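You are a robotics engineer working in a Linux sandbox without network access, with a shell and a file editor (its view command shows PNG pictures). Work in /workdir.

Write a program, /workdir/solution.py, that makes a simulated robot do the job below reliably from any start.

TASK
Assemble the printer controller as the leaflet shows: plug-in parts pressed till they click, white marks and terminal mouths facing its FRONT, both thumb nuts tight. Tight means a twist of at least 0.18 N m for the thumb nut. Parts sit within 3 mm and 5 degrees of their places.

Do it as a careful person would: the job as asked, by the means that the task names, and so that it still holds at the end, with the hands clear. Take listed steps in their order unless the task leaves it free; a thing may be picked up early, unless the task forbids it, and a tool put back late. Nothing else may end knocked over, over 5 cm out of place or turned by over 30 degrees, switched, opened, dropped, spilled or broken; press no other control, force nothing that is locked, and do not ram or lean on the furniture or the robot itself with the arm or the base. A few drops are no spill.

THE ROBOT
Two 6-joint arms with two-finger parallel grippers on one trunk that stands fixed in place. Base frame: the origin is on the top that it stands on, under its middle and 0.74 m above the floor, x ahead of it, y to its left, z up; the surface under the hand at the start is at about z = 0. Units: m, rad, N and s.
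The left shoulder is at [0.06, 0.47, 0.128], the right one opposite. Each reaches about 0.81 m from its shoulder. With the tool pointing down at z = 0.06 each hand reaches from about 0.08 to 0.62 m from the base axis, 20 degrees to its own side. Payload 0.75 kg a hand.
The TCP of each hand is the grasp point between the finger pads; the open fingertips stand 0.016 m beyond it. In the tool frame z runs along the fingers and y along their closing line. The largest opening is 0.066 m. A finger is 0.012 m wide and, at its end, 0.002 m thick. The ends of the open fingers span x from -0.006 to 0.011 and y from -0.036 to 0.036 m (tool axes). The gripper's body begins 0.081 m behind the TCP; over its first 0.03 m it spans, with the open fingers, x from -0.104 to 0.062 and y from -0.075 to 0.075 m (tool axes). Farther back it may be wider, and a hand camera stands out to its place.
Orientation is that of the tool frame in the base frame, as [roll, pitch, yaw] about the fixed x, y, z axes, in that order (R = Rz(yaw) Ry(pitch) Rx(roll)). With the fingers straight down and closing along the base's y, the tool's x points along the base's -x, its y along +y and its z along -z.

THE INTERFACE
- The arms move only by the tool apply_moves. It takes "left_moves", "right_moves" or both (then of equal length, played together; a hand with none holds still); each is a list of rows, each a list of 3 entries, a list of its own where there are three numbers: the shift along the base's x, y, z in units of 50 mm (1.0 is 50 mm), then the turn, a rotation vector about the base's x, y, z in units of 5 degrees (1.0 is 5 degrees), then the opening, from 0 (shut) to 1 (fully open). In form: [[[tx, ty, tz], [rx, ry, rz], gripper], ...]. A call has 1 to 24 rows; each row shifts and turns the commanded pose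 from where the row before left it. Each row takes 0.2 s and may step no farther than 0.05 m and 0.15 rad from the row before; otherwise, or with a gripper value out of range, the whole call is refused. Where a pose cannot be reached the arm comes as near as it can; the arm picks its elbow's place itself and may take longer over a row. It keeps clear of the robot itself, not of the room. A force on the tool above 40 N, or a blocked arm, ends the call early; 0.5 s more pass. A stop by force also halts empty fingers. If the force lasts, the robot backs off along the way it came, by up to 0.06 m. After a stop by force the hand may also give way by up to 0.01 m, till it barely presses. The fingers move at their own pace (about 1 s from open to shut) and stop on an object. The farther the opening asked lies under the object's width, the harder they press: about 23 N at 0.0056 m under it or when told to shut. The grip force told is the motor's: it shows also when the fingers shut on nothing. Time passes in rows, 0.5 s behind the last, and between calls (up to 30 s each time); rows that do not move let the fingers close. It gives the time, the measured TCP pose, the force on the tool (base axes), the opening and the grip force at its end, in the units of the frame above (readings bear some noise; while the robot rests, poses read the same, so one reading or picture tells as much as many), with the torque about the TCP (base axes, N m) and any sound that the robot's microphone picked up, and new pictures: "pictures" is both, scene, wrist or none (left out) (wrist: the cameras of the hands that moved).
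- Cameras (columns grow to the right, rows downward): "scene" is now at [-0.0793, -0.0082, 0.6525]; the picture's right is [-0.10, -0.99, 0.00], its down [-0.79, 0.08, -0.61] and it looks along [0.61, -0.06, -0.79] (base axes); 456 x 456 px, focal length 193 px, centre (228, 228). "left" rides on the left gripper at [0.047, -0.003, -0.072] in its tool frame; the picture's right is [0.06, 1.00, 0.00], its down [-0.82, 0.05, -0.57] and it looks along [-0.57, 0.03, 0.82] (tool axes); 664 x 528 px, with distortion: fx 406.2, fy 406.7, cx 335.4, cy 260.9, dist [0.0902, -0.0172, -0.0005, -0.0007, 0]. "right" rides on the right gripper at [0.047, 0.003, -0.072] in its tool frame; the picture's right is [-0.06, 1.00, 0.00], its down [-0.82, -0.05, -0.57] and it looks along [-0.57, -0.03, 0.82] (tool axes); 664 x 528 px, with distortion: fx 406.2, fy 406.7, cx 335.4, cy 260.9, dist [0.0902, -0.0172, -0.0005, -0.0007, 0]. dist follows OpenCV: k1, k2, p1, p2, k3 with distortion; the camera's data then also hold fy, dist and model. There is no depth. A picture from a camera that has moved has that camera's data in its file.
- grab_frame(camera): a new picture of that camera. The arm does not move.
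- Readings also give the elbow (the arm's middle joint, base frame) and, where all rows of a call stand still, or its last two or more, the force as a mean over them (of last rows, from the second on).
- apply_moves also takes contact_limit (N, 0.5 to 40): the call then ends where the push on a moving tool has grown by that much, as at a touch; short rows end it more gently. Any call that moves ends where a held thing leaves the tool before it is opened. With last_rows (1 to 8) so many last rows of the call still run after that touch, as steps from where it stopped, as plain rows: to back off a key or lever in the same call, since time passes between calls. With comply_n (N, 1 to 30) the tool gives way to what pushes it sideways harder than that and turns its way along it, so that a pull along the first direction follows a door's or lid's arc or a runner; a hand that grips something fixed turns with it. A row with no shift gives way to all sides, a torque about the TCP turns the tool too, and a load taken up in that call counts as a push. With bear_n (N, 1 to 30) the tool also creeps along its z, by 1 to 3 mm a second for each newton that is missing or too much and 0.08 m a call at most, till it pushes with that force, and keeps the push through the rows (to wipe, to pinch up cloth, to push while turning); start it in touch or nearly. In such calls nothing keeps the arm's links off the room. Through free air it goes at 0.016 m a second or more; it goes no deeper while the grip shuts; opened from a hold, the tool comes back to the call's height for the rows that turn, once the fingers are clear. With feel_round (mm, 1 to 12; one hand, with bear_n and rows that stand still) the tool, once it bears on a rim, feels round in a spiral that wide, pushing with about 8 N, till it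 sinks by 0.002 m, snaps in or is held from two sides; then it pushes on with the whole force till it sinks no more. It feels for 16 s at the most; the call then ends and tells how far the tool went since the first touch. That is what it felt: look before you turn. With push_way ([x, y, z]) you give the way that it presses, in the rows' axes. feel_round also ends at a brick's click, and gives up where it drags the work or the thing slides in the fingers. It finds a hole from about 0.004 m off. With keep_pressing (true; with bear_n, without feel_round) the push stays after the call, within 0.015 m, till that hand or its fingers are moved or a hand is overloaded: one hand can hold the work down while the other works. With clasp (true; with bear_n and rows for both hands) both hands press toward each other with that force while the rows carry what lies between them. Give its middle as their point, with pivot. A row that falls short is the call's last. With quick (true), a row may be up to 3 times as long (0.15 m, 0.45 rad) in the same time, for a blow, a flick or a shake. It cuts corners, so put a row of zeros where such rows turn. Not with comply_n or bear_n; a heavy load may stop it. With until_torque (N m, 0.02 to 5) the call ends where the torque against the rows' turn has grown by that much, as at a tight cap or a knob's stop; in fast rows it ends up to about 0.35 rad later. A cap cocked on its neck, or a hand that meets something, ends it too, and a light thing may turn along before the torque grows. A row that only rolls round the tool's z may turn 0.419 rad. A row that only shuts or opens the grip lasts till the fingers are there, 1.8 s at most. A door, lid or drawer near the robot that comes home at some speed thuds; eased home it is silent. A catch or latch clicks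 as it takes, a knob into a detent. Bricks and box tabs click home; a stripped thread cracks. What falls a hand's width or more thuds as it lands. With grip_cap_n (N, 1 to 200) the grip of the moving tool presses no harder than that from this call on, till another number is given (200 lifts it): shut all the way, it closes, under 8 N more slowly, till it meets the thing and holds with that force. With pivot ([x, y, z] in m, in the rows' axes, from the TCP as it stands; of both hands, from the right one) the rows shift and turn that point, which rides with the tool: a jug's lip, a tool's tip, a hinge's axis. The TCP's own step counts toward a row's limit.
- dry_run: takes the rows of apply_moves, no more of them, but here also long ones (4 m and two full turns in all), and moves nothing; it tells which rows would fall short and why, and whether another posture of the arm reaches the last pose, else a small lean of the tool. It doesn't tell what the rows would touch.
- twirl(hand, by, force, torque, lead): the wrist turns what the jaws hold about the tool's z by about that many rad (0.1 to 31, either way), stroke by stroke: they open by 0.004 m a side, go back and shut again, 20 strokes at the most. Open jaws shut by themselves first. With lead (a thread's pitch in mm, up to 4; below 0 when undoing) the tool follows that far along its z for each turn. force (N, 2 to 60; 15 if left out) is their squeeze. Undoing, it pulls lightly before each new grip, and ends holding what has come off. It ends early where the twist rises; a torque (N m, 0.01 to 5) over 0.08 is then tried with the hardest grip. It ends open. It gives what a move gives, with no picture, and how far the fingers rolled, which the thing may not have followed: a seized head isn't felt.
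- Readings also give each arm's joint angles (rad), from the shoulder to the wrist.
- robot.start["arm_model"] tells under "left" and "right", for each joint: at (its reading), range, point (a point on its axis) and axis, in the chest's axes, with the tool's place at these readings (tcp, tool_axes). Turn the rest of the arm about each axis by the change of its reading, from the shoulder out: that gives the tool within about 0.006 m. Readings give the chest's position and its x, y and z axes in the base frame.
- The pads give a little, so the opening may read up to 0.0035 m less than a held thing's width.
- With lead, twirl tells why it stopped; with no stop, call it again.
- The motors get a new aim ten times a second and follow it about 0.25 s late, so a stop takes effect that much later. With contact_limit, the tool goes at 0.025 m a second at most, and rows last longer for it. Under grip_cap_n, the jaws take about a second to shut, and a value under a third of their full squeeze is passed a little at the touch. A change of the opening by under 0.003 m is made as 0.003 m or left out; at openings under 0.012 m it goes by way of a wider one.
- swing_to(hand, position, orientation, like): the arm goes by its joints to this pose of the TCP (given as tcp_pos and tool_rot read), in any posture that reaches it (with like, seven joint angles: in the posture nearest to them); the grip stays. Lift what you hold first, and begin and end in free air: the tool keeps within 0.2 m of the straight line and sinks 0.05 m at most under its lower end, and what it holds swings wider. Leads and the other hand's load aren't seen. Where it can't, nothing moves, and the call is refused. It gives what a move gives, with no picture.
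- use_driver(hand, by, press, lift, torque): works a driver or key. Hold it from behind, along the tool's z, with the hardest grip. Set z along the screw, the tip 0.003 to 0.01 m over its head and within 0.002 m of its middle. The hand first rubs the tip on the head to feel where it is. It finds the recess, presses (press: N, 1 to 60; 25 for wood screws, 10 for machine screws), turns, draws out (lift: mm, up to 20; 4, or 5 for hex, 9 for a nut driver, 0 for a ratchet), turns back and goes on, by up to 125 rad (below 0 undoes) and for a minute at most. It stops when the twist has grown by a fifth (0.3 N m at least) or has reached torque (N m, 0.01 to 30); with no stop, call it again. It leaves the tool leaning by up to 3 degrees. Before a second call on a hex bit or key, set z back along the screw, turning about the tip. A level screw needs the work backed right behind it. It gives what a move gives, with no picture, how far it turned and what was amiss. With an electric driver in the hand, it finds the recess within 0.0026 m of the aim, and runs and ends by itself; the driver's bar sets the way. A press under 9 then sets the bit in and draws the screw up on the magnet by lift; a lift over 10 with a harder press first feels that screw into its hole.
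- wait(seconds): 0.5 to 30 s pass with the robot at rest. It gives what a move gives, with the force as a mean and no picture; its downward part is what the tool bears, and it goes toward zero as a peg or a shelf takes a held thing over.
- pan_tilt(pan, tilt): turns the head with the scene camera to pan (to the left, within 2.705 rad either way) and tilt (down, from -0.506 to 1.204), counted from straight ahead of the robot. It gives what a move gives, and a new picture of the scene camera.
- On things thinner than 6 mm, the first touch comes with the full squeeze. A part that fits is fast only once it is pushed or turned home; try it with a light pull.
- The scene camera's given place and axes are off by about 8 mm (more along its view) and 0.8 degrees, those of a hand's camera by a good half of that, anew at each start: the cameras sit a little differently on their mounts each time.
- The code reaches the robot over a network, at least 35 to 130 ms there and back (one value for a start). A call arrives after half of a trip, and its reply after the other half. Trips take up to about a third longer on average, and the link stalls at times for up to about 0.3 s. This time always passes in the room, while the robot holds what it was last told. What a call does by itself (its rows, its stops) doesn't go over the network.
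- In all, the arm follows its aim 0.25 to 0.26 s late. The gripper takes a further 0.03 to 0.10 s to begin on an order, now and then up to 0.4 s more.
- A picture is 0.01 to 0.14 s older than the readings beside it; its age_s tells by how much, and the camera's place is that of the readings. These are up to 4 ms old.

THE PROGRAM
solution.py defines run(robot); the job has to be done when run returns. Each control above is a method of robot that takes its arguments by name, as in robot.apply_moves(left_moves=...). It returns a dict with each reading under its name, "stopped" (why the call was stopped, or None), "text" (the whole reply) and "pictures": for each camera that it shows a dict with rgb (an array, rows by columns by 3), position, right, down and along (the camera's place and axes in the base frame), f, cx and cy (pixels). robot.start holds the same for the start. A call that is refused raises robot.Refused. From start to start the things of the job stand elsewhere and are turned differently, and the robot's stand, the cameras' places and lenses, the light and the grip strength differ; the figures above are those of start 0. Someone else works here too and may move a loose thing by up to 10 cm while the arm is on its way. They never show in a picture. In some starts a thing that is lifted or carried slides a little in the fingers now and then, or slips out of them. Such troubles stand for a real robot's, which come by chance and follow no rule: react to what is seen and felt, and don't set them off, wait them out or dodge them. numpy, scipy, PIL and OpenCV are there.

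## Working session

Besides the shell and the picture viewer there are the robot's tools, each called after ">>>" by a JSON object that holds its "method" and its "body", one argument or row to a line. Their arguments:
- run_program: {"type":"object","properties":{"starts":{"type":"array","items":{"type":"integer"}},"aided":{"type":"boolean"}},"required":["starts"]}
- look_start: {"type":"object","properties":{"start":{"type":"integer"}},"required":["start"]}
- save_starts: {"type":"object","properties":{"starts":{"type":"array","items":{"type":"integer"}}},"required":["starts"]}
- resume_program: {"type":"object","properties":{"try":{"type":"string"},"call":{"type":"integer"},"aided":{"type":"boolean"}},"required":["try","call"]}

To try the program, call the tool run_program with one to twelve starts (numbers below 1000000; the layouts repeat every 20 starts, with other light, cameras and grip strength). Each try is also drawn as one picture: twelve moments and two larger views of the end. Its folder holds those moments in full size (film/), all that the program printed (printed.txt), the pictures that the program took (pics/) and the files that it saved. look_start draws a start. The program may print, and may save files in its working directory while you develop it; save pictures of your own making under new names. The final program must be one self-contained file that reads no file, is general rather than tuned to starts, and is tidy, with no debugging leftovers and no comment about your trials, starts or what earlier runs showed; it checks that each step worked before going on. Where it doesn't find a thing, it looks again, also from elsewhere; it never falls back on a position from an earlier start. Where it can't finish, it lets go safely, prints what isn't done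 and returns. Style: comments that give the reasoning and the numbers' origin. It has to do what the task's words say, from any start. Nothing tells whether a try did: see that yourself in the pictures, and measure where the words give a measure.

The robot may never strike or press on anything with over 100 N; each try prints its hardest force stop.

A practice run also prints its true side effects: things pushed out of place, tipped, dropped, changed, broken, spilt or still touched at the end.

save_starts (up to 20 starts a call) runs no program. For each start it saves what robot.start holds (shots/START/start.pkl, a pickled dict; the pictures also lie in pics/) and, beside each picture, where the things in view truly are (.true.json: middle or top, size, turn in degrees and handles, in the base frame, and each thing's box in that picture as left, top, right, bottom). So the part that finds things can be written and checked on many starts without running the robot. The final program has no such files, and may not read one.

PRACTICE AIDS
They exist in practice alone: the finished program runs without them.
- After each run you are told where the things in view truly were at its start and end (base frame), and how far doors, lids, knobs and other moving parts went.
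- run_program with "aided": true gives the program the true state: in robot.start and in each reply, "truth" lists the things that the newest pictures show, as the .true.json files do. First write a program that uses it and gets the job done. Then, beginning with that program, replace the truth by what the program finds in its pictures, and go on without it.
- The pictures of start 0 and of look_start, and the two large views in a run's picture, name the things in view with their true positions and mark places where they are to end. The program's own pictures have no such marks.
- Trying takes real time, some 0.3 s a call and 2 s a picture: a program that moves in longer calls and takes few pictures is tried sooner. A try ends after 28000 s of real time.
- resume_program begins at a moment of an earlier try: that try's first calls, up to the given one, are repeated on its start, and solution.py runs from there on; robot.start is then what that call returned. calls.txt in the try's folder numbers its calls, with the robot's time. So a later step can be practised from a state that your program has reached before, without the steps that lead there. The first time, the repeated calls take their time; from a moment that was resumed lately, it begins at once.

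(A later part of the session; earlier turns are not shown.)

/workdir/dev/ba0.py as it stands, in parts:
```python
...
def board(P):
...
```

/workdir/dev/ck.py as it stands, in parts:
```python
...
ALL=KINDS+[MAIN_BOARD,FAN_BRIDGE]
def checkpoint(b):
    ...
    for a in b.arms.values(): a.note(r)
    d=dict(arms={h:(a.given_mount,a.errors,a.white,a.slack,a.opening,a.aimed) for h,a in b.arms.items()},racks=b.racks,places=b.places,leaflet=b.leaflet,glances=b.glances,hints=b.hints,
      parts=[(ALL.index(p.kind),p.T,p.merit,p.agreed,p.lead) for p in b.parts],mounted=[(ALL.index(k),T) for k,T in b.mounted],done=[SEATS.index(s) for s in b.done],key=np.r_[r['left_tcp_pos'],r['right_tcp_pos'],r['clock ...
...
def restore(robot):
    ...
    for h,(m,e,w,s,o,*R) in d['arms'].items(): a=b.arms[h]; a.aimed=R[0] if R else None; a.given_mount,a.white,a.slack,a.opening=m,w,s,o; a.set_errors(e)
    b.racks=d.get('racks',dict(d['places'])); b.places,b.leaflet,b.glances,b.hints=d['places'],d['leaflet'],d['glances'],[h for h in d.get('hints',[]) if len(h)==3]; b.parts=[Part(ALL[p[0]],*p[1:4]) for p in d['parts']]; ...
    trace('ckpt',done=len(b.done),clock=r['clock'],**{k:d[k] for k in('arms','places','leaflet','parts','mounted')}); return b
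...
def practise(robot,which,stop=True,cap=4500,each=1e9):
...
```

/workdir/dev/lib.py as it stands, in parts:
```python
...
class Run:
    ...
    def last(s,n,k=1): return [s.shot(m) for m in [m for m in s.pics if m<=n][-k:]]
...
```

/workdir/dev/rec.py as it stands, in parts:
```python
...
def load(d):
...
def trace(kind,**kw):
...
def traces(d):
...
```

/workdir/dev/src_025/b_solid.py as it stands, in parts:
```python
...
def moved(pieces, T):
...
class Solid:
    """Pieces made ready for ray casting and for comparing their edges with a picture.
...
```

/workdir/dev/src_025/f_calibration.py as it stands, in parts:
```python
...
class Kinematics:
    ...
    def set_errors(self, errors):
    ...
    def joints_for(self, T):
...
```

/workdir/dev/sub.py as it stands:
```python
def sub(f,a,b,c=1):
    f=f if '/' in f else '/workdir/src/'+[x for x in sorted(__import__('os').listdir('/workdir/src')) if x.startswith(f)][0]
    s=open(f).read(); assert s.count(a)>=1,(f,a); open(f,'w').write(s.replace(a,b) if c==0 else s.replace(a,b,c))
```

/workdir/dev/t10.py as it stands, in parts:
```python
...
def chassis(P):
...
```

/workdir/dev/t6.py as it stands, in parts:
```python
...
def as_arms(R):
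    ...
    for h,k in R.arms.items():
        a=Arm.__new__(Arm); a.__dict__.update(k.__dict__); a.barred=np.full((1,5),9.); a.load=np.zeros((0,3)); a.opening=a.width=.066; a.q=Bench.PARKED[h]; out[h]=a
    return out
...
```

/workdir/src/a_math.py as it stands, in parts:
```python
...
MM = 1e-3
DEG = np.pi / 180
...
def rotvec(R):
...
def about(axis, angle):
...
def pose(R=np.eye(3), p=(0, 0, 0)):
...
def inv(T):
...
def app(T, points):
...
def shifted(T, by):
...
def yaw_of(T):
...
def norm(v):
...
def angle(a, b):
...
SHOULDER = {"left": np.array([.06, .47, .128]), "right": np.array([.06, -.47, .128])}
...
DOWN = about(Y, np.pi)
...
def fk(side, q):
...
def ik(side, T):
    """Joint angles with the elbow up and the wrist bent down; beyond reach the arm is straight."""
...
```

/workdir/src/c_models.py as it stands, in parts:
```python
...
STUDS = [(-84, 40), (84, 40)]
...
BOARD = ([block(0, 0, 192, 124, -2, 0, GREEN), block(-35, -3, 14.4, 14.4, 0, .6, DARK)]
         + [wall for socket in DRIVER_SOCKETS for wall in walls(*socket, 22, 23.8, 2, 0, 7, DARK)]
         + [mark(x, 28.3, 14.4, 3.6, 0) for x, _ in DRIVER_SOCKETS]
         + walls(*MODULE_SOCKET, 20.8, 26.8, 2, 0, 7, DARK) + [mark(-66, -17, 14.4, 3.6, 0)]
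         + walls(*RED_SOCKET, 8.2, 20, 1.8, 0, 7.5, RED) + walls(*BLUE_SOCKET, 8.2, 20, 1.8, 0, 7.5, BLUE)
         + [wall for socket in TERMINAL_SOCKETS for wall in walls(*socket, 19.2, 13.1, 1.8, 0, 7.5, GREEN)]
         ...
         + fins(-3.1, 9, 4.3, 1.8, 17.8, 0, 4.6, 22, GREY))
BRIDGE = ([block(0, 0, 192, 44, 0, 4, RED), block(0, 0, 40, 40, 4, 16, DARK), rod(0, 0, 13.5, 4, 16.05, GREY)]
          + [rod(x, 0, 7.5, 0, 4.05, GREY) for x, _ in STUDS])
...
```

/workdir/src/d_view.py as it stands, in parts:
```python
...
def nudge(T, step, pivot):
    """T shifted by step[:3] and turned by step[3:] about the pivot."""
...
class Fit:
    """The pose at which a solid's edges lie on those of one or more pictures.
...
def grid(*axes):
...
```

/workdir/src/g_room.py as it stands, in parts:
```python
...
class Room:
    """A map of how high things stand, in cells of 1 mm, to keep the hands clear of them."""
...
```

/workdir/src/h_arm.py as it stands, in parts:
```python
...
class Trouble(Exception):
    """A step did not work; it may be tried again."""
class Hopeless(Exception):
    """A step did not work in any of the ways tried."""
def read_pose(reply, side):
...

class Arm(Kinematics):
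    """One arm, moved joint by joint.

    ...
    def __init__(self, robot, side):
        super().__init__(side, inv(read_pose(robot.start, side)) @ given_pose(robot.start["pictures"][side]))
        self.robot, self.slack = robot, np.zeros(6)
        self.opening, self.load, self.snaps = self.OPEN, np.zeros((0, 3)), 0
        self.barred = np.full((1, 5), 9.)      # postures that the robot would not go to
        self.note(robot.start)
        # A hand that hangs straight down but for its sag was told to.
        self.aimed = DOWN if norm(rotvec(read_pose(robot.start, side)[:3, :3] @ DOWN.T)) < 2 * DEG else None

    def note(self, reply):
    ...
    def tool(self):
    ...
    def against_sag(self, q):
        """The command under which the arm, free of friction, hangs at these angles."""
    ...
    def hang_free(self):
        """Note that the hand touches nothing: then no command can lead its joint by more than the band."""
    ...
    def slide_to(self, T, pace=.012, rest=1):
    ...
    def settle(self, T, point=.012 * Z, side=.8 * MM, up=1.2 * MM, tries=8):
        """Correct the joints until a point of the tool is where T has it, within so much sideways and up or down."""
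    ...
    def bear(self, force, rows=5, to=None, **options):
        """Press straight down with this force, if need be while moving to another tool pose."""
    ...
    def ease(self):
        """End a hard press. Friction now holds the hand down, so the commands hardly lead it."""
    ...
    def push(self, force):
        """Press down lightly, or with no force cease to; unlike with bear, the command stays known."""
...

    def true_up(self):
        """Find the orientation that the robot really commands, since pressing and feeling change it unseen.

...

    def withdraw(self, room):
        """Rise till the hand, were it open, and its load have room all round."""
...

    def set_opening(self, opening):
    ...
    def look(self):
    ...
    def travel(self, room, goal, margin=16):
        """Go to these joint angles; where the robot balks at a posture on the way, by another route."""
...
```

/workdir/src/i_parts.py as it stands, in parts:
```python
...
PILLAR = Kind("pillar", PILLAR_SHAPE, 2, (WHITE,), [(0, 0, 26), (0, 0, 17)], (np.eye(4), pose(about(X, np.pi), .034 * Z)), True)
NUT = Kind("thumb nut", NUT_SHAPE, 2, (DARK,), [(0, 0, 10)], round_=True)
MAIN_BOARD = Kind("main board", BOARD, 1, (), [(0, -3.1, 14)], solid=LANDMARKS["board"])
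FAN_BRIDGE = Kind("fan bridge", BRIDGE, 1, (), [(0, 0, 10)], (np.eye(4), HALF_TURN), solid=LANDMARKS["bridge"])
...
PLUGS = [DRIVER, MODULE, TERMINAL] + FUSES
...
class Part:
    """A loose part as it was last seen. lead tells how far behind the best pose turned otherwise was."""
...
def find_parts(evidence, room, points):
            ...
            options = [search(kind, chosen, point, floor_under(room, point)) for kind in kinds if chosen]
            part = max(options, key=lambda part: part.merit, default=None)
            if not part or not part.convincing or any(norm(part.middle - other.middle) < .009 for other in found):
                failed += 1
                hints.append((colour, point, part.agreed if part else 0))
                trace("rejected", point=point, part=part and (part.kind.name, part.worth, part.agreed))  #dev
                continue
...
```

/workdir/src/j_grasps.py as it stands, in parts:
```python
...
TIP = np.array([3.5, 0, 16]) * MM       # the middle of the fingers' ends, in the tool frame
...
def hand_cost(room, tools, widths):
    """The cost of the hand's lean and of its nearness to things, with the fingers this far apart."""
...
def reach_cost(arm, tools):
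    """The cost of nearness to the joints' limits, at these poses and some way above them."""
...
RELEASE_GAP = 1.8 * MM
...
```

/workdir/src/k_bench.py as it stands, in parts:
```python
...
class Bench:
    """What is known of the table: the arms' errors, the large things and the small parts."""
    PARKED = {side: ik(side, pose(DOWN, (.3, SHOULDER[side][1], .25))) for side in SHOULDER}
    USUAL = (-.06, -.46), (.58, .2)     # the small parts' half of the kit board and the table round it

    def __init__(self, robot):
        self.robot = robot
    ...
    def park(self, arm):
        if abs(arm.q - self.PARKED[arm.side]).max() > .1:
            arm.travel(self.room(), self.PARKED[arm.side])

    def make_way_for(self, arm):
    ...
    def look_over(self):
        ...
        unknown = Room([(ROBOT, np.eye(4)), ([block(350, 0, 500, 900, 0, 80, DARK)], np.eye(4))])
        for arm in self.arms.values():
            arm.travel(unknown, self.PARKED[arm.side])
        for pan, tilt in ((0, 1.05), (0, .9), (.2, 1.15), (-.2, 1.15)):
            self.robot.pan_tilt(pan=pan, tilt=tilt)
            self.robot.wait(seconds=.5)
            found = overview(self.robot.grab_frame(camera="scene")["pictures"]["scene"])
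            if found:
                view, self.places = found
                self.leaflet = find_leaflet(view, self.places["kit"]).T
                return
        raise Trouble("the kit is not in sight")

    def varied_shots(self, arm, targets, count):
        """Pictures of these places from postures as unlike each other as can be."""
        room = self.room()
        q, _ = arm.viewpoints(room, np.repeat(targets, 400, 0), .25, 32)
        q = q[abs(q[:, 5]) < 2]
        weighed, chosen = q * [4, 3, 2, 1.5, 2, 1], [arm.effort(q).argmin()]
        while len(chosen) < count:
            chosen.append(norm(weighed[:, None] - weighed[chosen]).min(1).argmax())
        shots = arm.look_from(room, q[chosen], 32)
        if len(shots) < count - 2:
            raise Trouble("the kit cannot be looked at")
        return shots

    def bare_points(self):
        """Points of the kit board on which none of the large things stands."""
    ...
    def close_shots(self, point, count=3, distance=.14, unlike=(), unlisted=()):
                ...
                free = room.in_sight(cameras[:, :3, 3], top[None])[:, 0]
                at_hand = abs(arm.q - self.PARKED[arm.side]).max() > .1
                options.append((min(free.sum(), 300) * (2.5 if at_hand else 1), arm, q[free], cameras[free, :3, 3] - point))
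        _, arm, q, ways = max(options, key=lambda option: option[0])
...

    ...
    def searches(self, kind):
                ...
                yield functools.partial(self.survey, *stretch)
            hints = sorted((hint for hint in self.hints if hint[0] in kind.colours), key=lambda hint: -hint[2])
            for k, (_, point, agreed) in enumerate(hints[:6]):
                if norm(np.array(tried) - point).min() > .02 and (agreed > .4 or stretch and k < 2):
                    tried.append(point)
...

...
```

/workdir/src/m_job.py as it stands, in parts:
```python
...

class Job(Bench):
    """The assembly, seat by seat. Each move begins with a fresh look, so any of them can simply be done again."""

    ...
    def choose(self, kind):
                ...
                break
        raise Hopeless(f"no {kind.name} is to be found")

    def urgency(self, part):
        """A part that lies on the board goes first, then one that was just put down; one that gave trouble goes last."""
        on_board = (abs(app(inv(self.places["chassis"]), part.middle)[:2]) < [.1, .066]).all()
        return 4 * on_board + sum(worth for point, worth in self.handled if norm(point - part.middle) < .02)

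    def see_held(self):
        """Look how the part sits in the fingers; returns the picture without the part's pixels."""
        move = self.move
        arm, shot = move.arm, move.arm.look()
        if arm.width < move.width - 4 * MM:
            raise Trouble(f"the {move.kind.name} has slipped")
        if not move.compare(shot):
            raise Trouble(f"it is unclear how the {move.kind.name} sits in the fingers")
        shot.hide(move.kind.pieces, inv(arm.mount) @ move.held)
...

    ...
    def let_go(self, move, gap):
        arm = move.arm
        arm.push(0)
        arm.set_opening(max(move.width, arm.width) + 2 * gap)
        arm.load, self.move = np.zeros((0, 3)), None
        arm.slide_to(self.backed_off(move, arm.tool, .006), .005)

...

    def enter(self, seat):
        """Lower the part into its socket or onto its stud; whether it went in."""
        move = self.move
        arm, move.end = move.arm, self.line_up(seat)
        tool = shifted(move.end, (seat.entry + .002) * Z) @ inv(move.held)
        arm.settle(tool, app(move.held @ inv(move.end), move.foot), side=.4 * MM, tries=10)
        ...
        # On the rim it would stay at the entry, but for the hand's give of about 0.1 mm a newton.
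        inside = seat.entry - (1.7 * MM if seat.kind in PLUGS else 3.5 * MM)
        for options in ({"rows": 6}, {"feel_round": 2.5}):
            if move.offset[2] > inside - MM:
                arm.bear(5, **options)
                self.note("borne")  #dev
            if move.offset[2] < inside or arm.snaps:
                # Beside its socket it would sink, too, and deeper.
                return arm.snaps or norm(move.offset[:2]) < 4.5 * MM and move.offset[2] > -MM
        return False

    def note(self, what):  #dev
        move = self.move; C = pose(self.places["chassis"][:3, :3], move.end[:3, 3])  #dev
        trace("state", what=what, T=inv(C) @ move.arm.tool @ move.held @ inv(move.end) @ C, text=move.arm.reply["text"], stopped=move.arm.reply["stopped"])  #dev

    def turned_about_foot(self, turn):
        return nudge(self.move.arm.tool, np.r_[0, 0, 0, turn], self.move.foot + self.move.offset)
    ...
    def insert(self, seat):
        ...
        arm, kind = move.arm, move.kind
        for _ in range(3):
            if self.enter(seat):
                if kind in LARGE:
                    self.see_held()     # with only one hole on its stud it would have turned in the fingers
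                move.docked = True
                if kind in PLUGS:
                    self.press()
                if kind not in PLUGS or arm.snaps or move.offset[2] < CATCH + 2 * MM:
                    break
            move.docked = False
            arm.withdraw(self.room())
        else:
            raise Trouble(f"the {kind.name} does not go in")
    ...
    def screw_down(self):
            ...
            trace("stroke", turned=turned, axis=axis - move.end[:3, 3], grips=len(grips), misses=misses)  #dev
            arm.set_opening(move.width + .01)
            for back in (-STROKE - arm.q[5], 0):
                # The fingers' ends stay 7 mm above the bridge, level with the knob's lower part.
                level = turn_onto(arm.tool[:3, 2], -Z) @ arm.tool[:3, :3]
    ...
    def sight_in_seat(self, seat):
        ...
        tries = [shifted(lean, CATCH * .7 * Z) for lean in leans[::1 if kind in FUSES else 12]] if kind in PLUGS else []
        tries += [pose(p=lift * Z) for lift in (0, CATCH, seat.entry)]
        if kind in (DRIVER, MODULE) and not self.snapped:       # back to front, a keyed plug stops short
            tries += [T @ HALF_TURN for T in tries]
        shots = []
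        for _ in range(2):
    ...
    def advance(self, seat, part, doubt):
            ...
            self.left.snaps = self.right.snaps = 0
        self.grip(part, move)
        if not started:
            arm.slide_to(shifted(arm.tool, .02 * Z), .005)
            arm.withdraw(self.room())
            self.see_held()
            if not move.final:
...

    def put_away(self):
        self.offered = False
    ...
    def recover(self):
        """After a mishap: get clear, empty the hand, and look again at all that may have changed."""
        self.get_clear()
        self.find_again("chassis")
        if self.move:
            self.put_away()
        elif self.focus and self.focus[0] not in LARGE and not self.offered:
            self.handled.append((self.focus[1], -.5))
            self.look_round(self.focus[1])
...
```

```bash
cd /workdir/dev; cat > e.py <<'EOF'
from sub import sub
import re
# ---- arm
s=open('/workdir/src/h_arm.py').read()
a=s.index('    def true_up(self):'); b=s.index('    def withdraw(self, room):')
s=s[:a]+'''    def park(self, room):
        """Go out of the way. Pressing and feeling shift the robot's command unseen; a swing on the spot makes it known again."""
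        self.travel(room, PARKED[self.side])
        T = fk(self.side, self.against_sag(PARKED[self.side]))
        self.note(self.robot.swing_to(hand=self.side, position=T[:3, 3].tolist(), like=list(self.reply[self.side + "_joint angles"]),
                                      orientation=Rotation.from_matrix(T[:3, :3]).as_euler("xyz").tolist()))
        self.aimed, self.slack = T[:3, :3], PARKED[self.side] - self.q
        self.hang_free()

    @property
    def parked(self):
        return abs(self.q - PARKED[self.side]).max() < .1

'''+s[b:]
open('/workdir/src/h_arm.py','w').write(s)
sub('h_arm','''        # A hand that hangs straight down but for its sag was told to.
        self.aimed = DOWN if norm(rotvec(read_pose(robot.start, side)[:3, :3] @ DOWN.T)) < 2 * DEG else None
''','')
sub('h_arm','''        self.robot, self.slack = robot, np.zeros(6)
''','''        self.robot, self.slack, self.aimed = robot, np.zeros(6), None
''')
sub('h_arm','''class Arm(Kinematics):''','''PARKED = {side: ik(side, pose(DOWN, (.3, SHOULDER[side][1], .25))) for side in SHOULDER}


class Arm(Kinematics):''')
# ---- bench
sub('k_bench','''    PARKED = {side: ik(side, pose(DOWN, (.3, SHOULDER[side][1], .25))) for side in SHOULDER}
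''','')
sub('k_bench','''        if abs(arm.q - self.PARKED[arm.side]).max() > .1:
            arm.travel(self.room(), self.PARKED[arm.side])
''','''        if not arm.parked:
            arm.park(self.room())
''')
sub('k_bench','arm.travel(unknown, self.PARKED[arm.side])','arm.park(unknown)')
sub('k_bench','''                at_hand = abs(arm.q - self.PARKED[arm.side]).max() > .1
                options.append((min(free.sum(), 300) * (2.5 if at_hand else 1),''','''                options.append((min(free.sum(), 300) * (1 if arm.parked else 2.5),''')
sub('k_bench','''key=lambda hint: -hint[2])
            for k, (_, point, agreed) in enumerate(hints[:6]):
                if norm(np.array(tried) - point).min() > .02 and (agreed > .4 or stretch and k < 2):''','''key=lambda hint: -hint[2].agreed)
            for k, (_, point, part) in enumerate(hints[:6]):
                if norm(np.array(tried) - point).min() > .02 and (part.agreed > .4 or stretch and k < 2):''')
sub('i_parts','''            part = max(options, key=lambda part: part.merit, default=None)
            if not part or not part.convincing or any(norm(part.middle - other.middle) < .009 for other in found):
                failed += 1
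                hints.append((colour, point, part.agreed if part else 0))
''','''            part = max(options, key=lambda part: part.merit, default=Part(kinds[0], pose(p=point)))
            if not part.convincing or any(norm(part.middle - other.middle) < .009 for other in found):
                failed += 1
                hints.append((colour, point, part))
''')
# ---- job
sub('m_job','''                break
        raise Hopeless(f"no {kind.name} is to be found")
''','''                break
        # It has to be somewhere: on something of its own colour, little but its edges speaks for it.
        likely = [part for _, _, part in self.hints if part.kind is kind and part.agreed > .55 and part.worth > .02]
        if not likely:
            raise Hopeless(f"no {kind.name} is to be found")
        return max(likely, key=lambda part: part.agreed)
''')
sub('m_job','''        arm = move.arm
        arm.push(0)
        arm.set_opening(max(move.width, arm.width) + 2 * gap)
        arm.load, self.move = np.zeros((0, 3)), None
''','''        arm, tool = move.arm, move.arm.tool
        arm.push(0)
        arm.set_opening(max(move.width, arm.width) + 2 * gap)
        arm.load, self.move = np.zeros((0, 3)), None
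        if abs(app(inv(tool), arm.tool[:3, 3])[1]) > gap / 2:
            # The freed arm has sprung aside, and a finger that rubs on the part would take it along.
            arm.settle(tool, side=MM, up=5 * MM, tries=5)
''')
sub('m_job','''    def enter(self, seat):
        """Lower the part into its socket or onto its stud; whether it went in."""
        move = self.move
        arm, move.end = move.arm, self.line_up(seat)
''','''    def enter(self, seat, aside):
        """Lower the part into its socket or onto its stud, aiming this far aside; whether it went in."""
        move = self.move
        arm, move.end = move.arm, shifted(self.line_up(seat), aside)
''')
sub('m_job','''        inside = seat.entry - (1.7 * MM if seat.kind in PLUGS else 3.5 * MM)
        for options in ({"rows": 6}, {"feel_round": 2.5}):
''','''        inside = seat.entry - (1.7 * MM if seat.kind in PLUGS else 3.5 * MM)
        for options in [{"rows": 6}] + [{"feel_round": 2.5}] * (seat.kind is not MAIN_BOARD):
''')
sub('m_job','''            if move.offset[2] < inside or arm.snaps:
                # Beside its socket it would sink, too, and deeper.
                return arm.snaps or norm(move.offset[:2]) < 4.5 * MM and move.offset[2] > -MM
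        return False
''','''            if move.offset[2] < inside or arm.snaps:
                break
        else:
            return False
        if seat.kind in LARGE:      # with only one hole on its stud it has turned in the fingers
            self.see_held()
            return angle((arm.tool @ move.held)[:3, 2], Z) < 4 * DEG and norm(move.offset[:2]) < 4.5 * MM
        # Beside its socket a plug would sink, too, and deeper.
        return arm.snaps or norm(move.offset[:2]) < 4.5 * MM and (move.offset[2] > -MM or seat.kind is PILLAR)
''')
sub('m_job','''        for _ in range(3):
            if self.enter(seat):
                if kind in LARGE:
                    self.see_held()     # with only one hole on its stud it would have turned in the fingers
                move.docked = True
''','''        # Feeling for the studs would tip the board. It is offered to each side instead, by the play of its holes.
        for aside in 1.3 * MM * np.array([0 * X, Y, -Y, X, -X]) if kind is MAIN_BOARD else np.zeros((3, 3)):
            if self.enter(seat, aside):
                move.docked = True
''')
sub('m_job','''            arm.set_opening(move.width + .01)
            for back in (-STROKE - arm.q[5], 0):
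''','''            arm.set_opening(move.width + .02)
            for back in (-STROKE - arm.q[5], 0):
                arm.hang_free()
''')
sub('m_job','''        tries += [pose(p=lift * Z) for lift in (0, CATCH, seat.entry)]
''','''        tries += [pose(p=lift * Z) for lift in (0, CATCH, seat.entry)]
        if kind in LARGE:
            tries += [inv(nominal) @ self.places[LARGE[kind]]] + askew(seat.entry)
''')
sub('m_job','''class Job(Bench):''','''def askew(height):
    """Poses of a plate that has slid down one stud, but is still this high on the other, or half as high."""
    return [pose(about(Y, side * up / (STUDS[1][0] * MM)), up * Z) for side in (-1, 1) for up in (height / 4, height / 2)]


class Job(Bench):''')
sub('m_job','''        self.grip(part, move)
        if not started:
            arm.slide_to(shifted(arm.tool, .02 * Z), .005)
            arm.withdraw(self.room())
''','''        if kind is NUT and move.final:
            self.park(arm)      # it is to roll without a wobble
        if kind is MAIN_BOARD:
            # It will hide the chassis, so the empty hand looks first, from the very posture in which it will bring it.
            self.make_way_for(arm)
            arm.travel(self.room(), arm.joints_for(shifted(move.end, (seat.entry + .004) * Z) @ move.grasp), 8)
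            self.sight_seat(seat, [arm.look()])
        self.grip(part, move)
        if not started:
            lying = arm.tool
            arm.slide_to(shifted(lying, .02 * Z), .005)
            # Friction takes up to 16 mm of that. Pulling on would lift the chassis.
            if arm.tool[2, 3] < lying[2, 3] + 2.5 * MM and self.on_board(part):
                move.docked = True
                raise Trouble(f"the {kind.name} is caught")
            arm.withdraw(self.room())
''')
sub('m_job','''            self.press()
        self.leave_seat()

''','''            self.press()
        self.leave_seat()
        if kind is NUT:     # the twist may have turned the chassis a little
            self.find_again("chassis")

''')
sub('m_job','''        move = self.move
        self.let_go(move, RELEASE_GAP)
        self.focus = move.kind, app(move.end, move.kind.middle)
''','''        move = self.move
        if move.kind in LARGE:
            self.leave(move.kind, move.arm.tool @ move.held)
        self.focus = move.kind, app(move.arm.tool @ move.held, move.kind.middle)
        self.let_go(move, RELEASE_GAP)
''')
sub('m_job','''    def urgency(self, part):
        """A part that lies on the board goes first, then one that was just put down; one that gave trouble goes last."""
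        on_board = (abs(app(inv(self.places["chassis"]), part.middle)[:2]) < [.1, .066]).all()
        return 4 * on_board + sum(''','''    def on_board(self, part):
        return (abs(app(inv(self.places["chassis"]), part.middle)[:2]) < [.1, .066]).all()

    def urgency(self, part):
        """A part that lies on the board goes first, then one that was just put down; one that gave trouble goes last."""
        return 4 * self.on_board(part) + sum(''')
sub('m_job','''        for arm in self.arms.values():
            arm.withdraw(self.room())

''','''        for arm in self.arms.values():
            try:
                arm.withdraw(self.room())
            except Trouble as trouble:
                if len(arm.load) and "reach" not in str(trouble):
                    move.docked = True      # it is caught on something, and is let go next time
                raise

    def level_board(self):
        """A plug that jams in its socket's mouth takes the board up with it. If that sticks on the studs, push it down."""
        level = self.places["chassis"] @ self.mounted[0][1]
        shots = self.close_shots(level[:3, 3], 2, .26, unlisted=[(BOARD, shifted(level, .04 * Z))])
        solid, rear = Solid([piece for kind, T in self.mounted for piece in moved(kind.pieces, inv(self.mounted[0][1]) @ T)], 2), .062 * Y
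        tries = [nudge(T, np.r_[0, 0, 0, tilt * X], rear) for T in [np.eye(4)] + askew(SEATS[0].entry) for tilt in (0, -10 * DEG)]
        fit = max((Fit(solid, shots, level @ T, (12, 8, 5, 3, 2), (.005, .05)) for T in tries), key=lambda fit: fit.merit)
        trace("level", T=inv(level) @ fit.T, agreed=fit.agreed)  #dev
        if fit.agreed > .5 and angle(fit.T[:3, 2], Z) > 3 * DEG:
            arm, sink = shots[0].arm, app(fit.T, MAIN_BOARD.grips[0] + .008 * Z)
            tools = pose(about(Z, yaw_of(level) + np.array([0, np.pi])) @ DOWN, sink) @ pose(p=-TIP - .006 * Z)
            arm.set_opening(0)
            arm.travel(Room([(BOARD, fit.T)], self.room()), arm.joints_for(tools[reach_cost(arm, tools).argmin()]))
            arm.bear(8, rows=20)
            arm.ease()
            arm.withdraw(self.room())

''')
sub('m_job','''        self.get_clear()
        self.find_again("chassis")
        if self.move:
''','''        self.get_clear()
        if self.mounted and self.mounted[-1][0] is not FAN_BRIDGE and self.offered:
            self.level_board()
        self.find_again("chassis")
        if self.move:
''')
sub('/workdir/dev/t6.py','Bench.PARKED','PARKED')
sub('/workdir/dev/ck.py',"hints=b.hints,","")
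sub('/workdir/dev/ck.py',"[h for h in d.get('hints',[]) if len(h)==3]","[]")
EOF
python e.py; python mk.py final; grep -n "PARKED\|true_up" ../src/*.py | cut -c1-120; sed -n '/^def pose/,/^def norm/p' ../src/a_math.py
```

```text
2546 lines
../src/h_arm.py:30:PARKED = {side: ik(side, pose(DOWN, (.3, SHOULDER[side][1], .25))) for side in SHOULDER}
../src/h_arm.py:196:        self.travel(room, PARKED[self.side])
../src/h_arm.py:197:        T = fk(self.side, self.against_sag(PARKED[self.side]))
../src/h_arm.py:200:        self.aimed, self.slack = T[:3, :3], PARKED[self.side] - self.q
../src/h_arm.py:205:        return abs(self.q - PARKED[self.side]).max() < .1
def pose(R=np.eye(3), p=(0, 0, 0)):
    T = np.zeros(np.broadcast_shapes(np.shape(R)[:-2], np.shape(p)[:-1]) + (4, 4))
    T[..., :3, :3], T[..., :3, 3], T[..., 3, 3] = R, p, 1
    return T


def inv(T):
    Rt = np.swapaxes(T[..., :3, :3], -1, -2)
    return pose(Rt, -(Rt @ T[..., :3, 3:])[..., 0])


def app(T, points):
    return np.asarray(points) @ np.swapaxes(T[..., :3, :3], -1, -2) + (
        T[:3, 3] if T.ndim == 2 else T[..., None, :3, 3])


def shifted(T, by):
    return pose(p=by) @ T


def flat(x, y, z, yaw):
    return pose(about(Z, yaw), (x, y, z))


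def yaw_of(T):
    return np.arctan2(T[1, 0], T[0, 0])


def norm(v):
```

```bash
cd /workdir/dev; cat > v7.py <<'EOF'
from lib import *
for run in sys.argv[1:]:
  for d in sorted(glob.glob('/workdir/runs/'+run+'*')):
    tr=traces(d); cur=[]; ln=-9
    for t in tr+[dict(kind='twist',n=10**6)]:
        if t['kind']=='twist':
            if t['n']!=ln+1 and cur: print(d[14:],cur[0]['n'],' '.join('%.2f'%u['twist'] for u in cur),'| dq',' '.join('%.0f'%(1e3*(b['q']-a['q'])) for a,b in zip(cur,cur[1:]))); cur=[]
            cur.append(t); ln=t['n']
    L=load(d); h=[(r['n'],l) for r in L for l in r.get('text','').splitlines() if l.startswith('heard') and 'snap' not in l]
    if h: print('    ',h[:8])
EOF
python v7.py 028 030 | cut -c1-200
```

```text
030_start23 1466 0.18 0.27 0.31 | dq 22 39
030_start24 1310 0.10 0.30 0.38 | dq 15 34
030_start24 1489 0.10 0.32 0.27 0.36 | dq 18 40 37
030_start27 1572 0.14 0.37 0.32 | dq 20 44
030_start27 1773 0.22 0.40 0.43 | dq 16 38
030_start29 1349 0.07 0.39 0.52 | dq 10 29
030_start29 1425 -0.01 -0.01 -0.02 -0.00 0.05 -0.01 -0.01 -0.01 0.02 0.03 0.01 -0.01 0.01 0.06 | dq 36 42 40 42 38 39 43 36 40 45 41 43 33
030_start29 1617 -0.01 0.28 0.42 0.48 | dq 4 29 37
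030_start32 1691 -0.01 0.16 0.21 0.28 0.32 | dq 27 32 32 35
030_start32 1878 0.16 0.22 0.24 0.25 0.31 | dq 38 33 42 36
030_start34 1577 0.07 0.33 0.36 | dq 21 29
030_start35 1349 0.04 0.31 0.40 0.40 | dq 16 36 35
030_start35 1516 -0.02 0.37 0.35 0.39 | dq 6 42 38
```

```bash
cd /workdir/dev; cat > e.py <<'EOF'
from sub import sub
sub('m_job',' is not FAN_BRIDGE and self.offered:',' is not FAN_BRIDGE:')
sub('m_job','''        if self.mounted and self.mounted[-1][0] is not FAN_BRIDGE:''','''        if SEATS[0] in self.done and all(kind is not FAN_BRIDGE for kind, _ in self.mounted):''')
EOF
python e.py; cat > x6.py <<'EOF'
def run(robot):
    d=[t for t in _rec.traces('030_start20') if t['kind']=='ckpt' and t['n']<449][-1]
    r=robot.start; r['pictures']={h:dict(right=X,down=Y,along=Z,position=0*X) for h in SHOULDER}; b=Job(robot)
    for h,(m,e,w,s,o,*R) in d['arms'].items(): a=b.arms[h]; a.given_mount,a.white,a.opening=m,w,o; a.set_errors(e)
    b.places,b.leaflet=d['places'],d['leaflet']; b.parts=[Part(ALL[p[0]],*p[1:4]) for p in d['parts']]; b.mounted=[(ALL[k],T) for k,T in d['mounted']]; b.done=SEATS[:5]
    trace('ckpt',done=5,clock=r['clock'],**{k:d[k] for k in('arms','places','leaflet','parts','mounted')})
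    b.right.opening=0; b.right.load=np.array([[0,0,.03]])
    b.level_board(); print(b.left.reply['clock']); b.level_board(); b.find_again('chassis'); b.park(b.left)
EOF
python mk.py ck.py x6.py; sed -n 449,451p ../runs/030_start20/calls.txt | cut -c1-150
```

```text
2642 lines
449 967.8 s apply_moves
450 968.5 s apply_moves
451 973.6 s apply_moves
```

>>> {"method": "resume_program", "body": {
  "try": "030_start20",
  "call": 450,
  "aided": true
}}

```text
start 20: the program crashed; ended at 1004 s after 12 calls; force stops 0; side effects: control main is still touched; control driver2 is still touched; picture: runs/032_start20/film.png
truly, at the start (base frame, m): controller chassis middle [0.402, -0.023, 0.042], turned -84.0 degrees; main board middle [0.278, 0.2, 0.031], turned -90.0 degrees; bridge pillar middle [0.329, -0.163, 0.026], turned 176.0 degrees; fan bridge middle [0.425, 0.2, 0.027], turned -90.0 degrees; motor driver middle [0.4, -0.249, 0.02], turned 33.0 degrees; motor driver middle [0.366, -0.165, 0.02], turned 71.0 degrees; motor driver middle [0.37, -0.297, 0.022], turned -90.0 degrees; motor driver middle [0.297, -0.415, 0.02], turned 73.0 degrees; motor driver middle [0.322, -0.288, 0.021], turned -130.0 degrees; network module middle [0.305, -0.225, 0.021], turned -90.0 degrees; flat fuse middle [0.487, -0.336, 0.012], turned 27.0 degrees; flat fuse middle [0.466, -0.276, 0.012], turned 138.0 degrees; terminal block middle [0.138, -0.182, 0.007], turned 163.0 degrees; terminal block middle [0.128, -0.32, 0.007], turned -104.0 degrees; thumb nut middle [0.44, -0.315, 0.017], turned -90.0 degrees; thumb nut middle [0.44, -0.375, 0.017], turned -90.0 degrees
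truly, at the end (base frame, m): controller chassis middle [0.404, -0.023, 0.042], turned -85.0 degrees; main board middle [0.404, -0.023, 0.035], turned -85.0 degrees; bridge pillar middle [0.476, -0.21, 0.026], turned -94.0 degrees; bridge pillar middle [0.33, -0.163, 0.026], turned 176.0 degrees; fan bridge middle [0.426, 0.2, 0.027], turned -90.0 degrees; motor driver middle [0.441, 0.034, 0.037], turned -84.0 degrees; motor driver middle [0.448, -0.046, 0.037], turned -86.0 degrees; motor driver middle [0.298, -0.467, 0.232], turned -178.0 degrees; motor driver middle [0.446, -0.019, 0.037], turned -84.0 degrees; motor driver middle [0.443, 0.007, 0.037], turned -85.0 degrees; network module middle [0.306, -0.225, 0.021], turned -90.0 degrees; flat fuse middle [0.467, -0.276, 0.012], turned 136.0 degrees; terminal block middle [0.138, -0.182, 0.007], turned 163.0 degrees; terminal block middle [0.128, -0.32, 0.007], turned -104.0 degrees; thumb nut middle [0.441, -0.315, 0.017], turned -90.0 degrees; thumb nut middle [0.441, -0.375, 0.017], turned -90.0 degrees
1004.0
Traceback (most recent call last):
  File "solution.py", line 2642, in run
    def run(robot): cv2.setNumThreads(1); _run(_rec.Rec(robot))
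                                          ~~~~^^^^^^^^^^^^^^^^^
  File "solution.py", line 2638, in run
    b.level_board(); print(b.left.reply['clock']); b.level_board(); b.find_again('chassis'); b.park(b.left)
                                                   ~~~~~~~~~~~~~^^
  File "solution.py", line 2492, in level_board
    shots = self.close_shots(level[:3, 3], 2, .26, unlisted=[(BOARD, shifted(level, .04 * Z))])
  File "solution.py", line 1901, in close_shots
    arm.travel(room, q[k])
    ~~~~~~~~~~^^^^^^^^^^^^
  File "solution.py", line 1129, in travel
    raise Trouble(f"no clear way for the {self.side} arm")
<run_path>.Trouble: no clear way for the left arm
```

```bash
cd /workdir/dev; ALL=1 python tv.py 032_start20 | cut -c1-150; python - <<'EOF'
from lib import *
L=load('032_start20')
for r in L[1:]:
    kw=r['kw']; h='right' if 'right_moves' in kw else 'left'
    b=[(u['tilt'],round(u['centre'][2]*1000,1)) for u in r.get('truth',[]) if u['name']=='main board']
    print(r['n'],r['call'],h,round(r['clock']),{k:v for k,v in kw.items() if k in('bear_n','pictures')},len(kw.get(h+'_moves',[])),np.round(r[h+'_tcp_pos'],4)*1000,r[h+'_grip_width'],r[h+'_wrist_force'],b,[l for l in r['text'].splitlines() if l.startswith('heard')])
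EOF
```

```text
0 ckpt 5 968.5
8 level ('T', array([[ 0.99, -0.  , -0.13, -0.  ],
       [-0.01,  1.  , -0.07, -0.  ],
       [ 0.13,  0.07,  0.99,  0.02],
       [ 0.  ,  0.  ,  0.  ,  1.  ]])) ('agreed', np.float64(0.7733))
1 apply_moves right 973 {} 20 [ 296.2 -469.   259. ] 0.0139 [6.8, 1.1, 4.2] [(9, 52.0)] []
2 swing_to left 974 {} 0 [301.4 469.8 247.4] 0.0659 [-0.7, 0.3, -0.4] [(9, 52.0)] []
3 apply_moves left 977 {} 13 [424.3 269.7 241.8] 0.0659 [-8.4, 5.1, -4.6] [(9, 52.0)] []
4 apply_moves left 980 {} 12 [406.7  46.1 193.3] 0.0659 [-1.4, 3.1, 1.1] [(9, 52.0)] []
5 apply_moves left 981 {'pictures': 'wrist'} 1 [406.8  45.9 193.3] 0.0659 [-2.6, 2.1, 0.2] [(9, 52.0)] []
6 apply_moves left 984 {} 14 [369.8  22.3 191. ] 0.0659 [-7.5, 10.1, -4.0] [(9, 52.0)] []
7 apply_moves left 988 {} 13 [336.7   3.2 188.4] 0.0659 [-0.1, -1.3, 1.2] [(9, 52.0)] []
8 apply_moves left 988 {'pictures': 'wrist'} 1 [336.6   3.2 188.3] 0.0659 [1.2, -1.3, 1.7] [(9, 52.0)] []
9 apply_moves left 994 {} 1 [336.3   3.  187.7] 0.0 [-0.2, 0.6, 0.2] [(9, 52.0)] []
10 apply_moves left 998 {} 17 [389.5 -18.4  85. ] 0.0 [-4.5, 5.5, 0.7] [(9, 52.0)] []
11 apply_moves left 1002 {'bear_n': 8} 20 [389.6 -17.5  64.7] 0.0 [0.8, -3.1, 7.2] [(0, 35.0)] []
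12 apply_moves left 1004 {'bear_n': 2} 5 [389.6 -17.5  64.7] 0.0 [1.3, -2.1, 7.2] [(0, 35.0)] []
```

View /workdir/runs/032_start20/film.png

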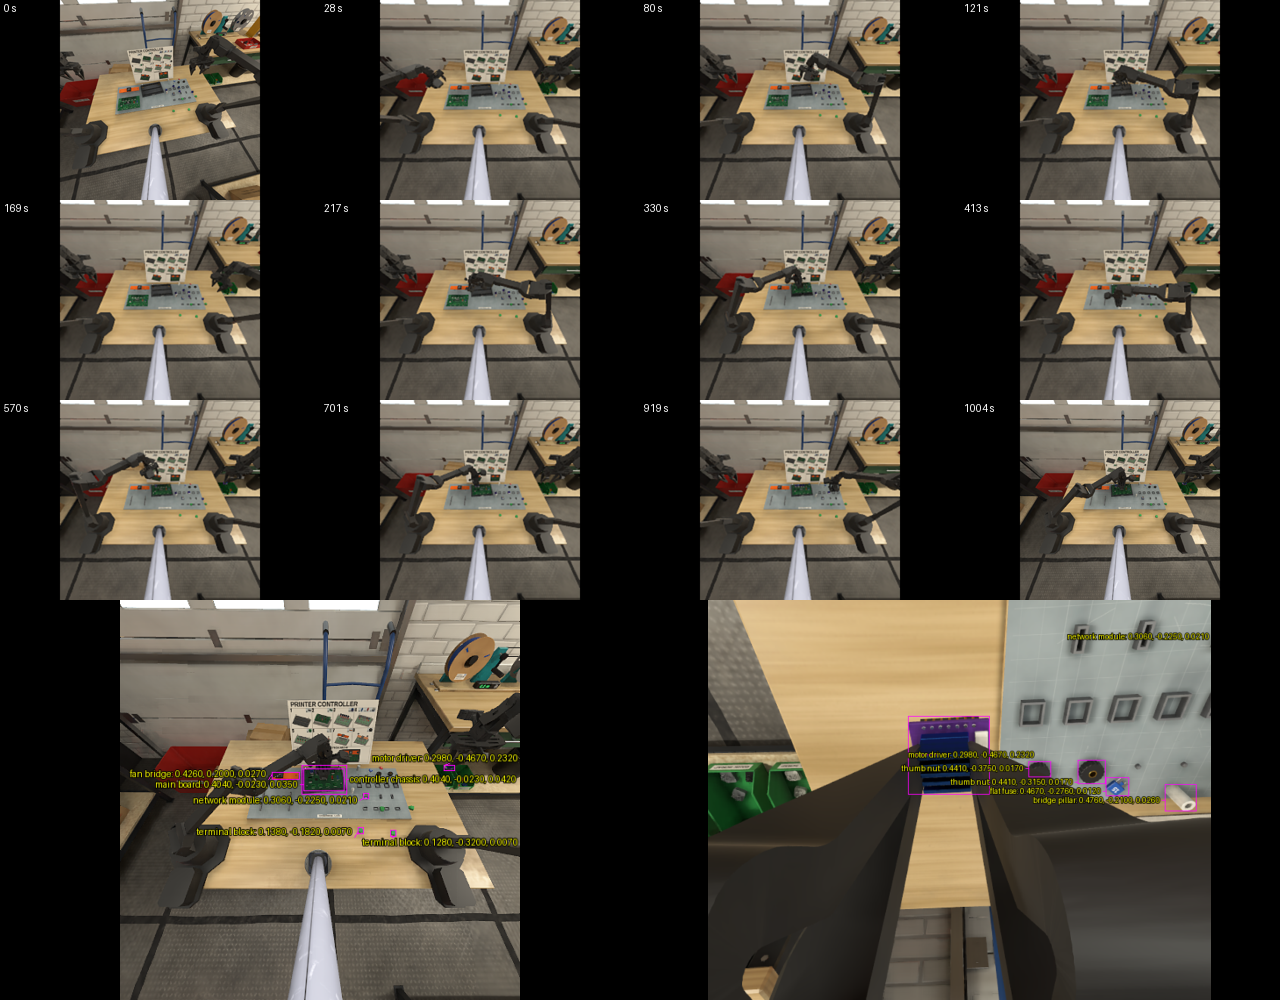

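```bash
cd /workdir/dev; cat > e.py <<'EOF'
s=open('/workdir/src/m_job.py').read()
a=s.index('    def level_board(self):'); b=s.index('    def put_away(self):')
s=s[:a]+'''    def level_board(self):
        """A plug that jams in its socket's mouth takes the board up with it. If that sticks on the studs, push it down."""
        board = self.mounted[0][1]
        level, pieces = self.places["chassis"] @ board, sum((moved(kind.pieces, inv(board) @ T) for kind, T in self.mounted), [])
        shots, solid = self.close_shots(level[:3, 3], 2, .26, unlisted=[(pieces, shifted(level, .04 * Z))]), Solid(pieces, 2)
        # It may also have risen at the front, turning about its rear edge.
        tries = [nudge(T, np.r_[0, 0, 0, tilt * X], .062 * Y) for T in [np.eye(4)] + askew(SEATS[0].entry) for tilt in (0, -10 * DEG)]
        fit = max((Fit(solid, shots, level @ T, (12, 8, 5, 3, 2), (.005, .05)) for T in tries), key=lambda fit: fit.merit)
        trace("level", tilt=angle(fit.T[:3, 2], Z) / DEG, agreed=fit.agreed)  #dev
        if fit.agreed < .5 or angle(fit.T[:3, 2], Z) < 3 * DEG:
            return
        arm, room = shots[0].arm, Room([(pieces, fit.T)], self.room())
        yaw, lean = grid(np.arange(12) * 30 * DEG, np.array([0, 15, 30]) * DEG).T
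        tools = pose(about(Z, yaw) @ about(Y, lean) @ DOWN, app(fit.T, HEAT_SINK_TOP) + .008 * Z) @ pose(p=-TIP)
        cost = hand_cost(room, tools, np.zeros(len(tools))) + reach_cost(arm, tools)
        if np.isfinite(cost.min()):
            arm.set_opening(0)
            arm.travel(room, arm.joints_for(tools[cost.argmin()]))
            arm.bear(8, rows=20)
            arm.ease()
            arm.withdraw(room)

'''+s[b:]
open('/workdir/src/m_job.py','w').write(s)
from sub import sub
sub('c_models','''BRIDGE = ([''','''HEAT_SINK_TOP = np.array([0, -3.1, 22]) * MM
BRIDGE = ([''')
EOF
python e.py; python mk.py ck.py x6.py
```

```text
2648 lines
```

>>> {"method": "resume_program", "body": {
  "try": "030_start20",
  "call": 450,
  "aided": true
}}

```text
start 20: the program ran to its end; ended at 1045 s after 25 calls; force stops 0; side effects: control driver2 is still touched; picture: runs/033_start20/film.png
truly, at the start (base frame, m): controller chassis middle [0.402, -0.023, 0.042], turned -84.0 degrees; main board middle [0.278, 0.2, 0.031], turned -90.0 degrees; bridge pillar middle [0.329, -0.163, 0.026], turned 176.0 degrees; fan bridge middle [0.425, 0.2, 0.027], turned -90.0 degrees; motor driver middle [0.4, -0.249, 0.02], turned 33.0 degrees; motor driver middle [0.366, -0.165, 0.02], turned 71.0 degrees; motor driver middle [0.37, -0.297, 0.022], turned -90.0 degrees; motor driver middle [0.297, -0.415, 0.02], turned 73.0 degrees; motor driver middle [0.322, -0.288, 0.021], turned -130.0 degrees; network module middle [0.305, -0.225, 0.021], turned -90.0 degrees; flat fuse middle [0.487, -0.336, 0.012], turned 27.0 degrees; flat fuse middle [0.466, -0.276, 0.012], turned 138.0 degrees; terminal block middle [0.138, -0.182, 0.007], turned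 163.0 degrees; terminal block middle [0.128, -0.32, 0.007], turned -104.0 degrees; thumb nut middle [0.44, -0.315, 0.017], turned -90.0 degrees; thumb nut middle [0.44, -0.375, 0.017], turned -90.0 degrees
truly, at the end (base frame, m): controller chassis middle [0.403, -0.023, 0.042], turned -85.0 degrees; main board middle [0.404, -0.023, 0.035], turned -85.0 degrees; bridge pillar middle [0.476, -0.21, 0.026], turned -94.0 degrees; bridge pillar middle [0.33, -0.163, 0.026], turned 176.0 degrees; fan bridge middle [0.426, 0.2, 0.027], turned -90.0 degrees; motor driver middle [0.44, 0.035, 0.037], turned -84.0 degrees; motor driver middle [0.448, -0.045, 0.037], turned -86.0 degrees; motor driver middle [0.298, -0.466, 0.231], turned -178.0 degrees; motor driver middle [0.446, -0.019, 0.037], turned -84.0 degrees; motor driver middle [0.443, 0.008, 0.037], turned -85.0 degrees; network module middle [0.306, -0.225, 0.021], turned -90.0 degrees; flat fuse middle [0.467, -0.276, 0.012], turned 137.0 degrees; terminal block middle [0.138, -0.182, 0.007], turned 163.0 degrees; terminal block middle [0.128, -0.32, 0.007], turned -104.0 degrees; terminal block middle [0.236, -0.291, 0.016], turned 83.0 degrees; terminal block middle [0.248, -0.434, 0.007], turned -17.0 degrees
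1012.1
```

```bash
cd /workdir/dev; cat > x4.py <<'EOF'
def run(robot):
    practise(robot,range(18),True,4600,1000)
EOF
python mk.py ck.py x4.py; df -h /workdir | tail -1; du -sh ../runs
```

```text
2642 lines
/dev/vda        252G  8.3G   73G  11% /
6.4G	../runs
```

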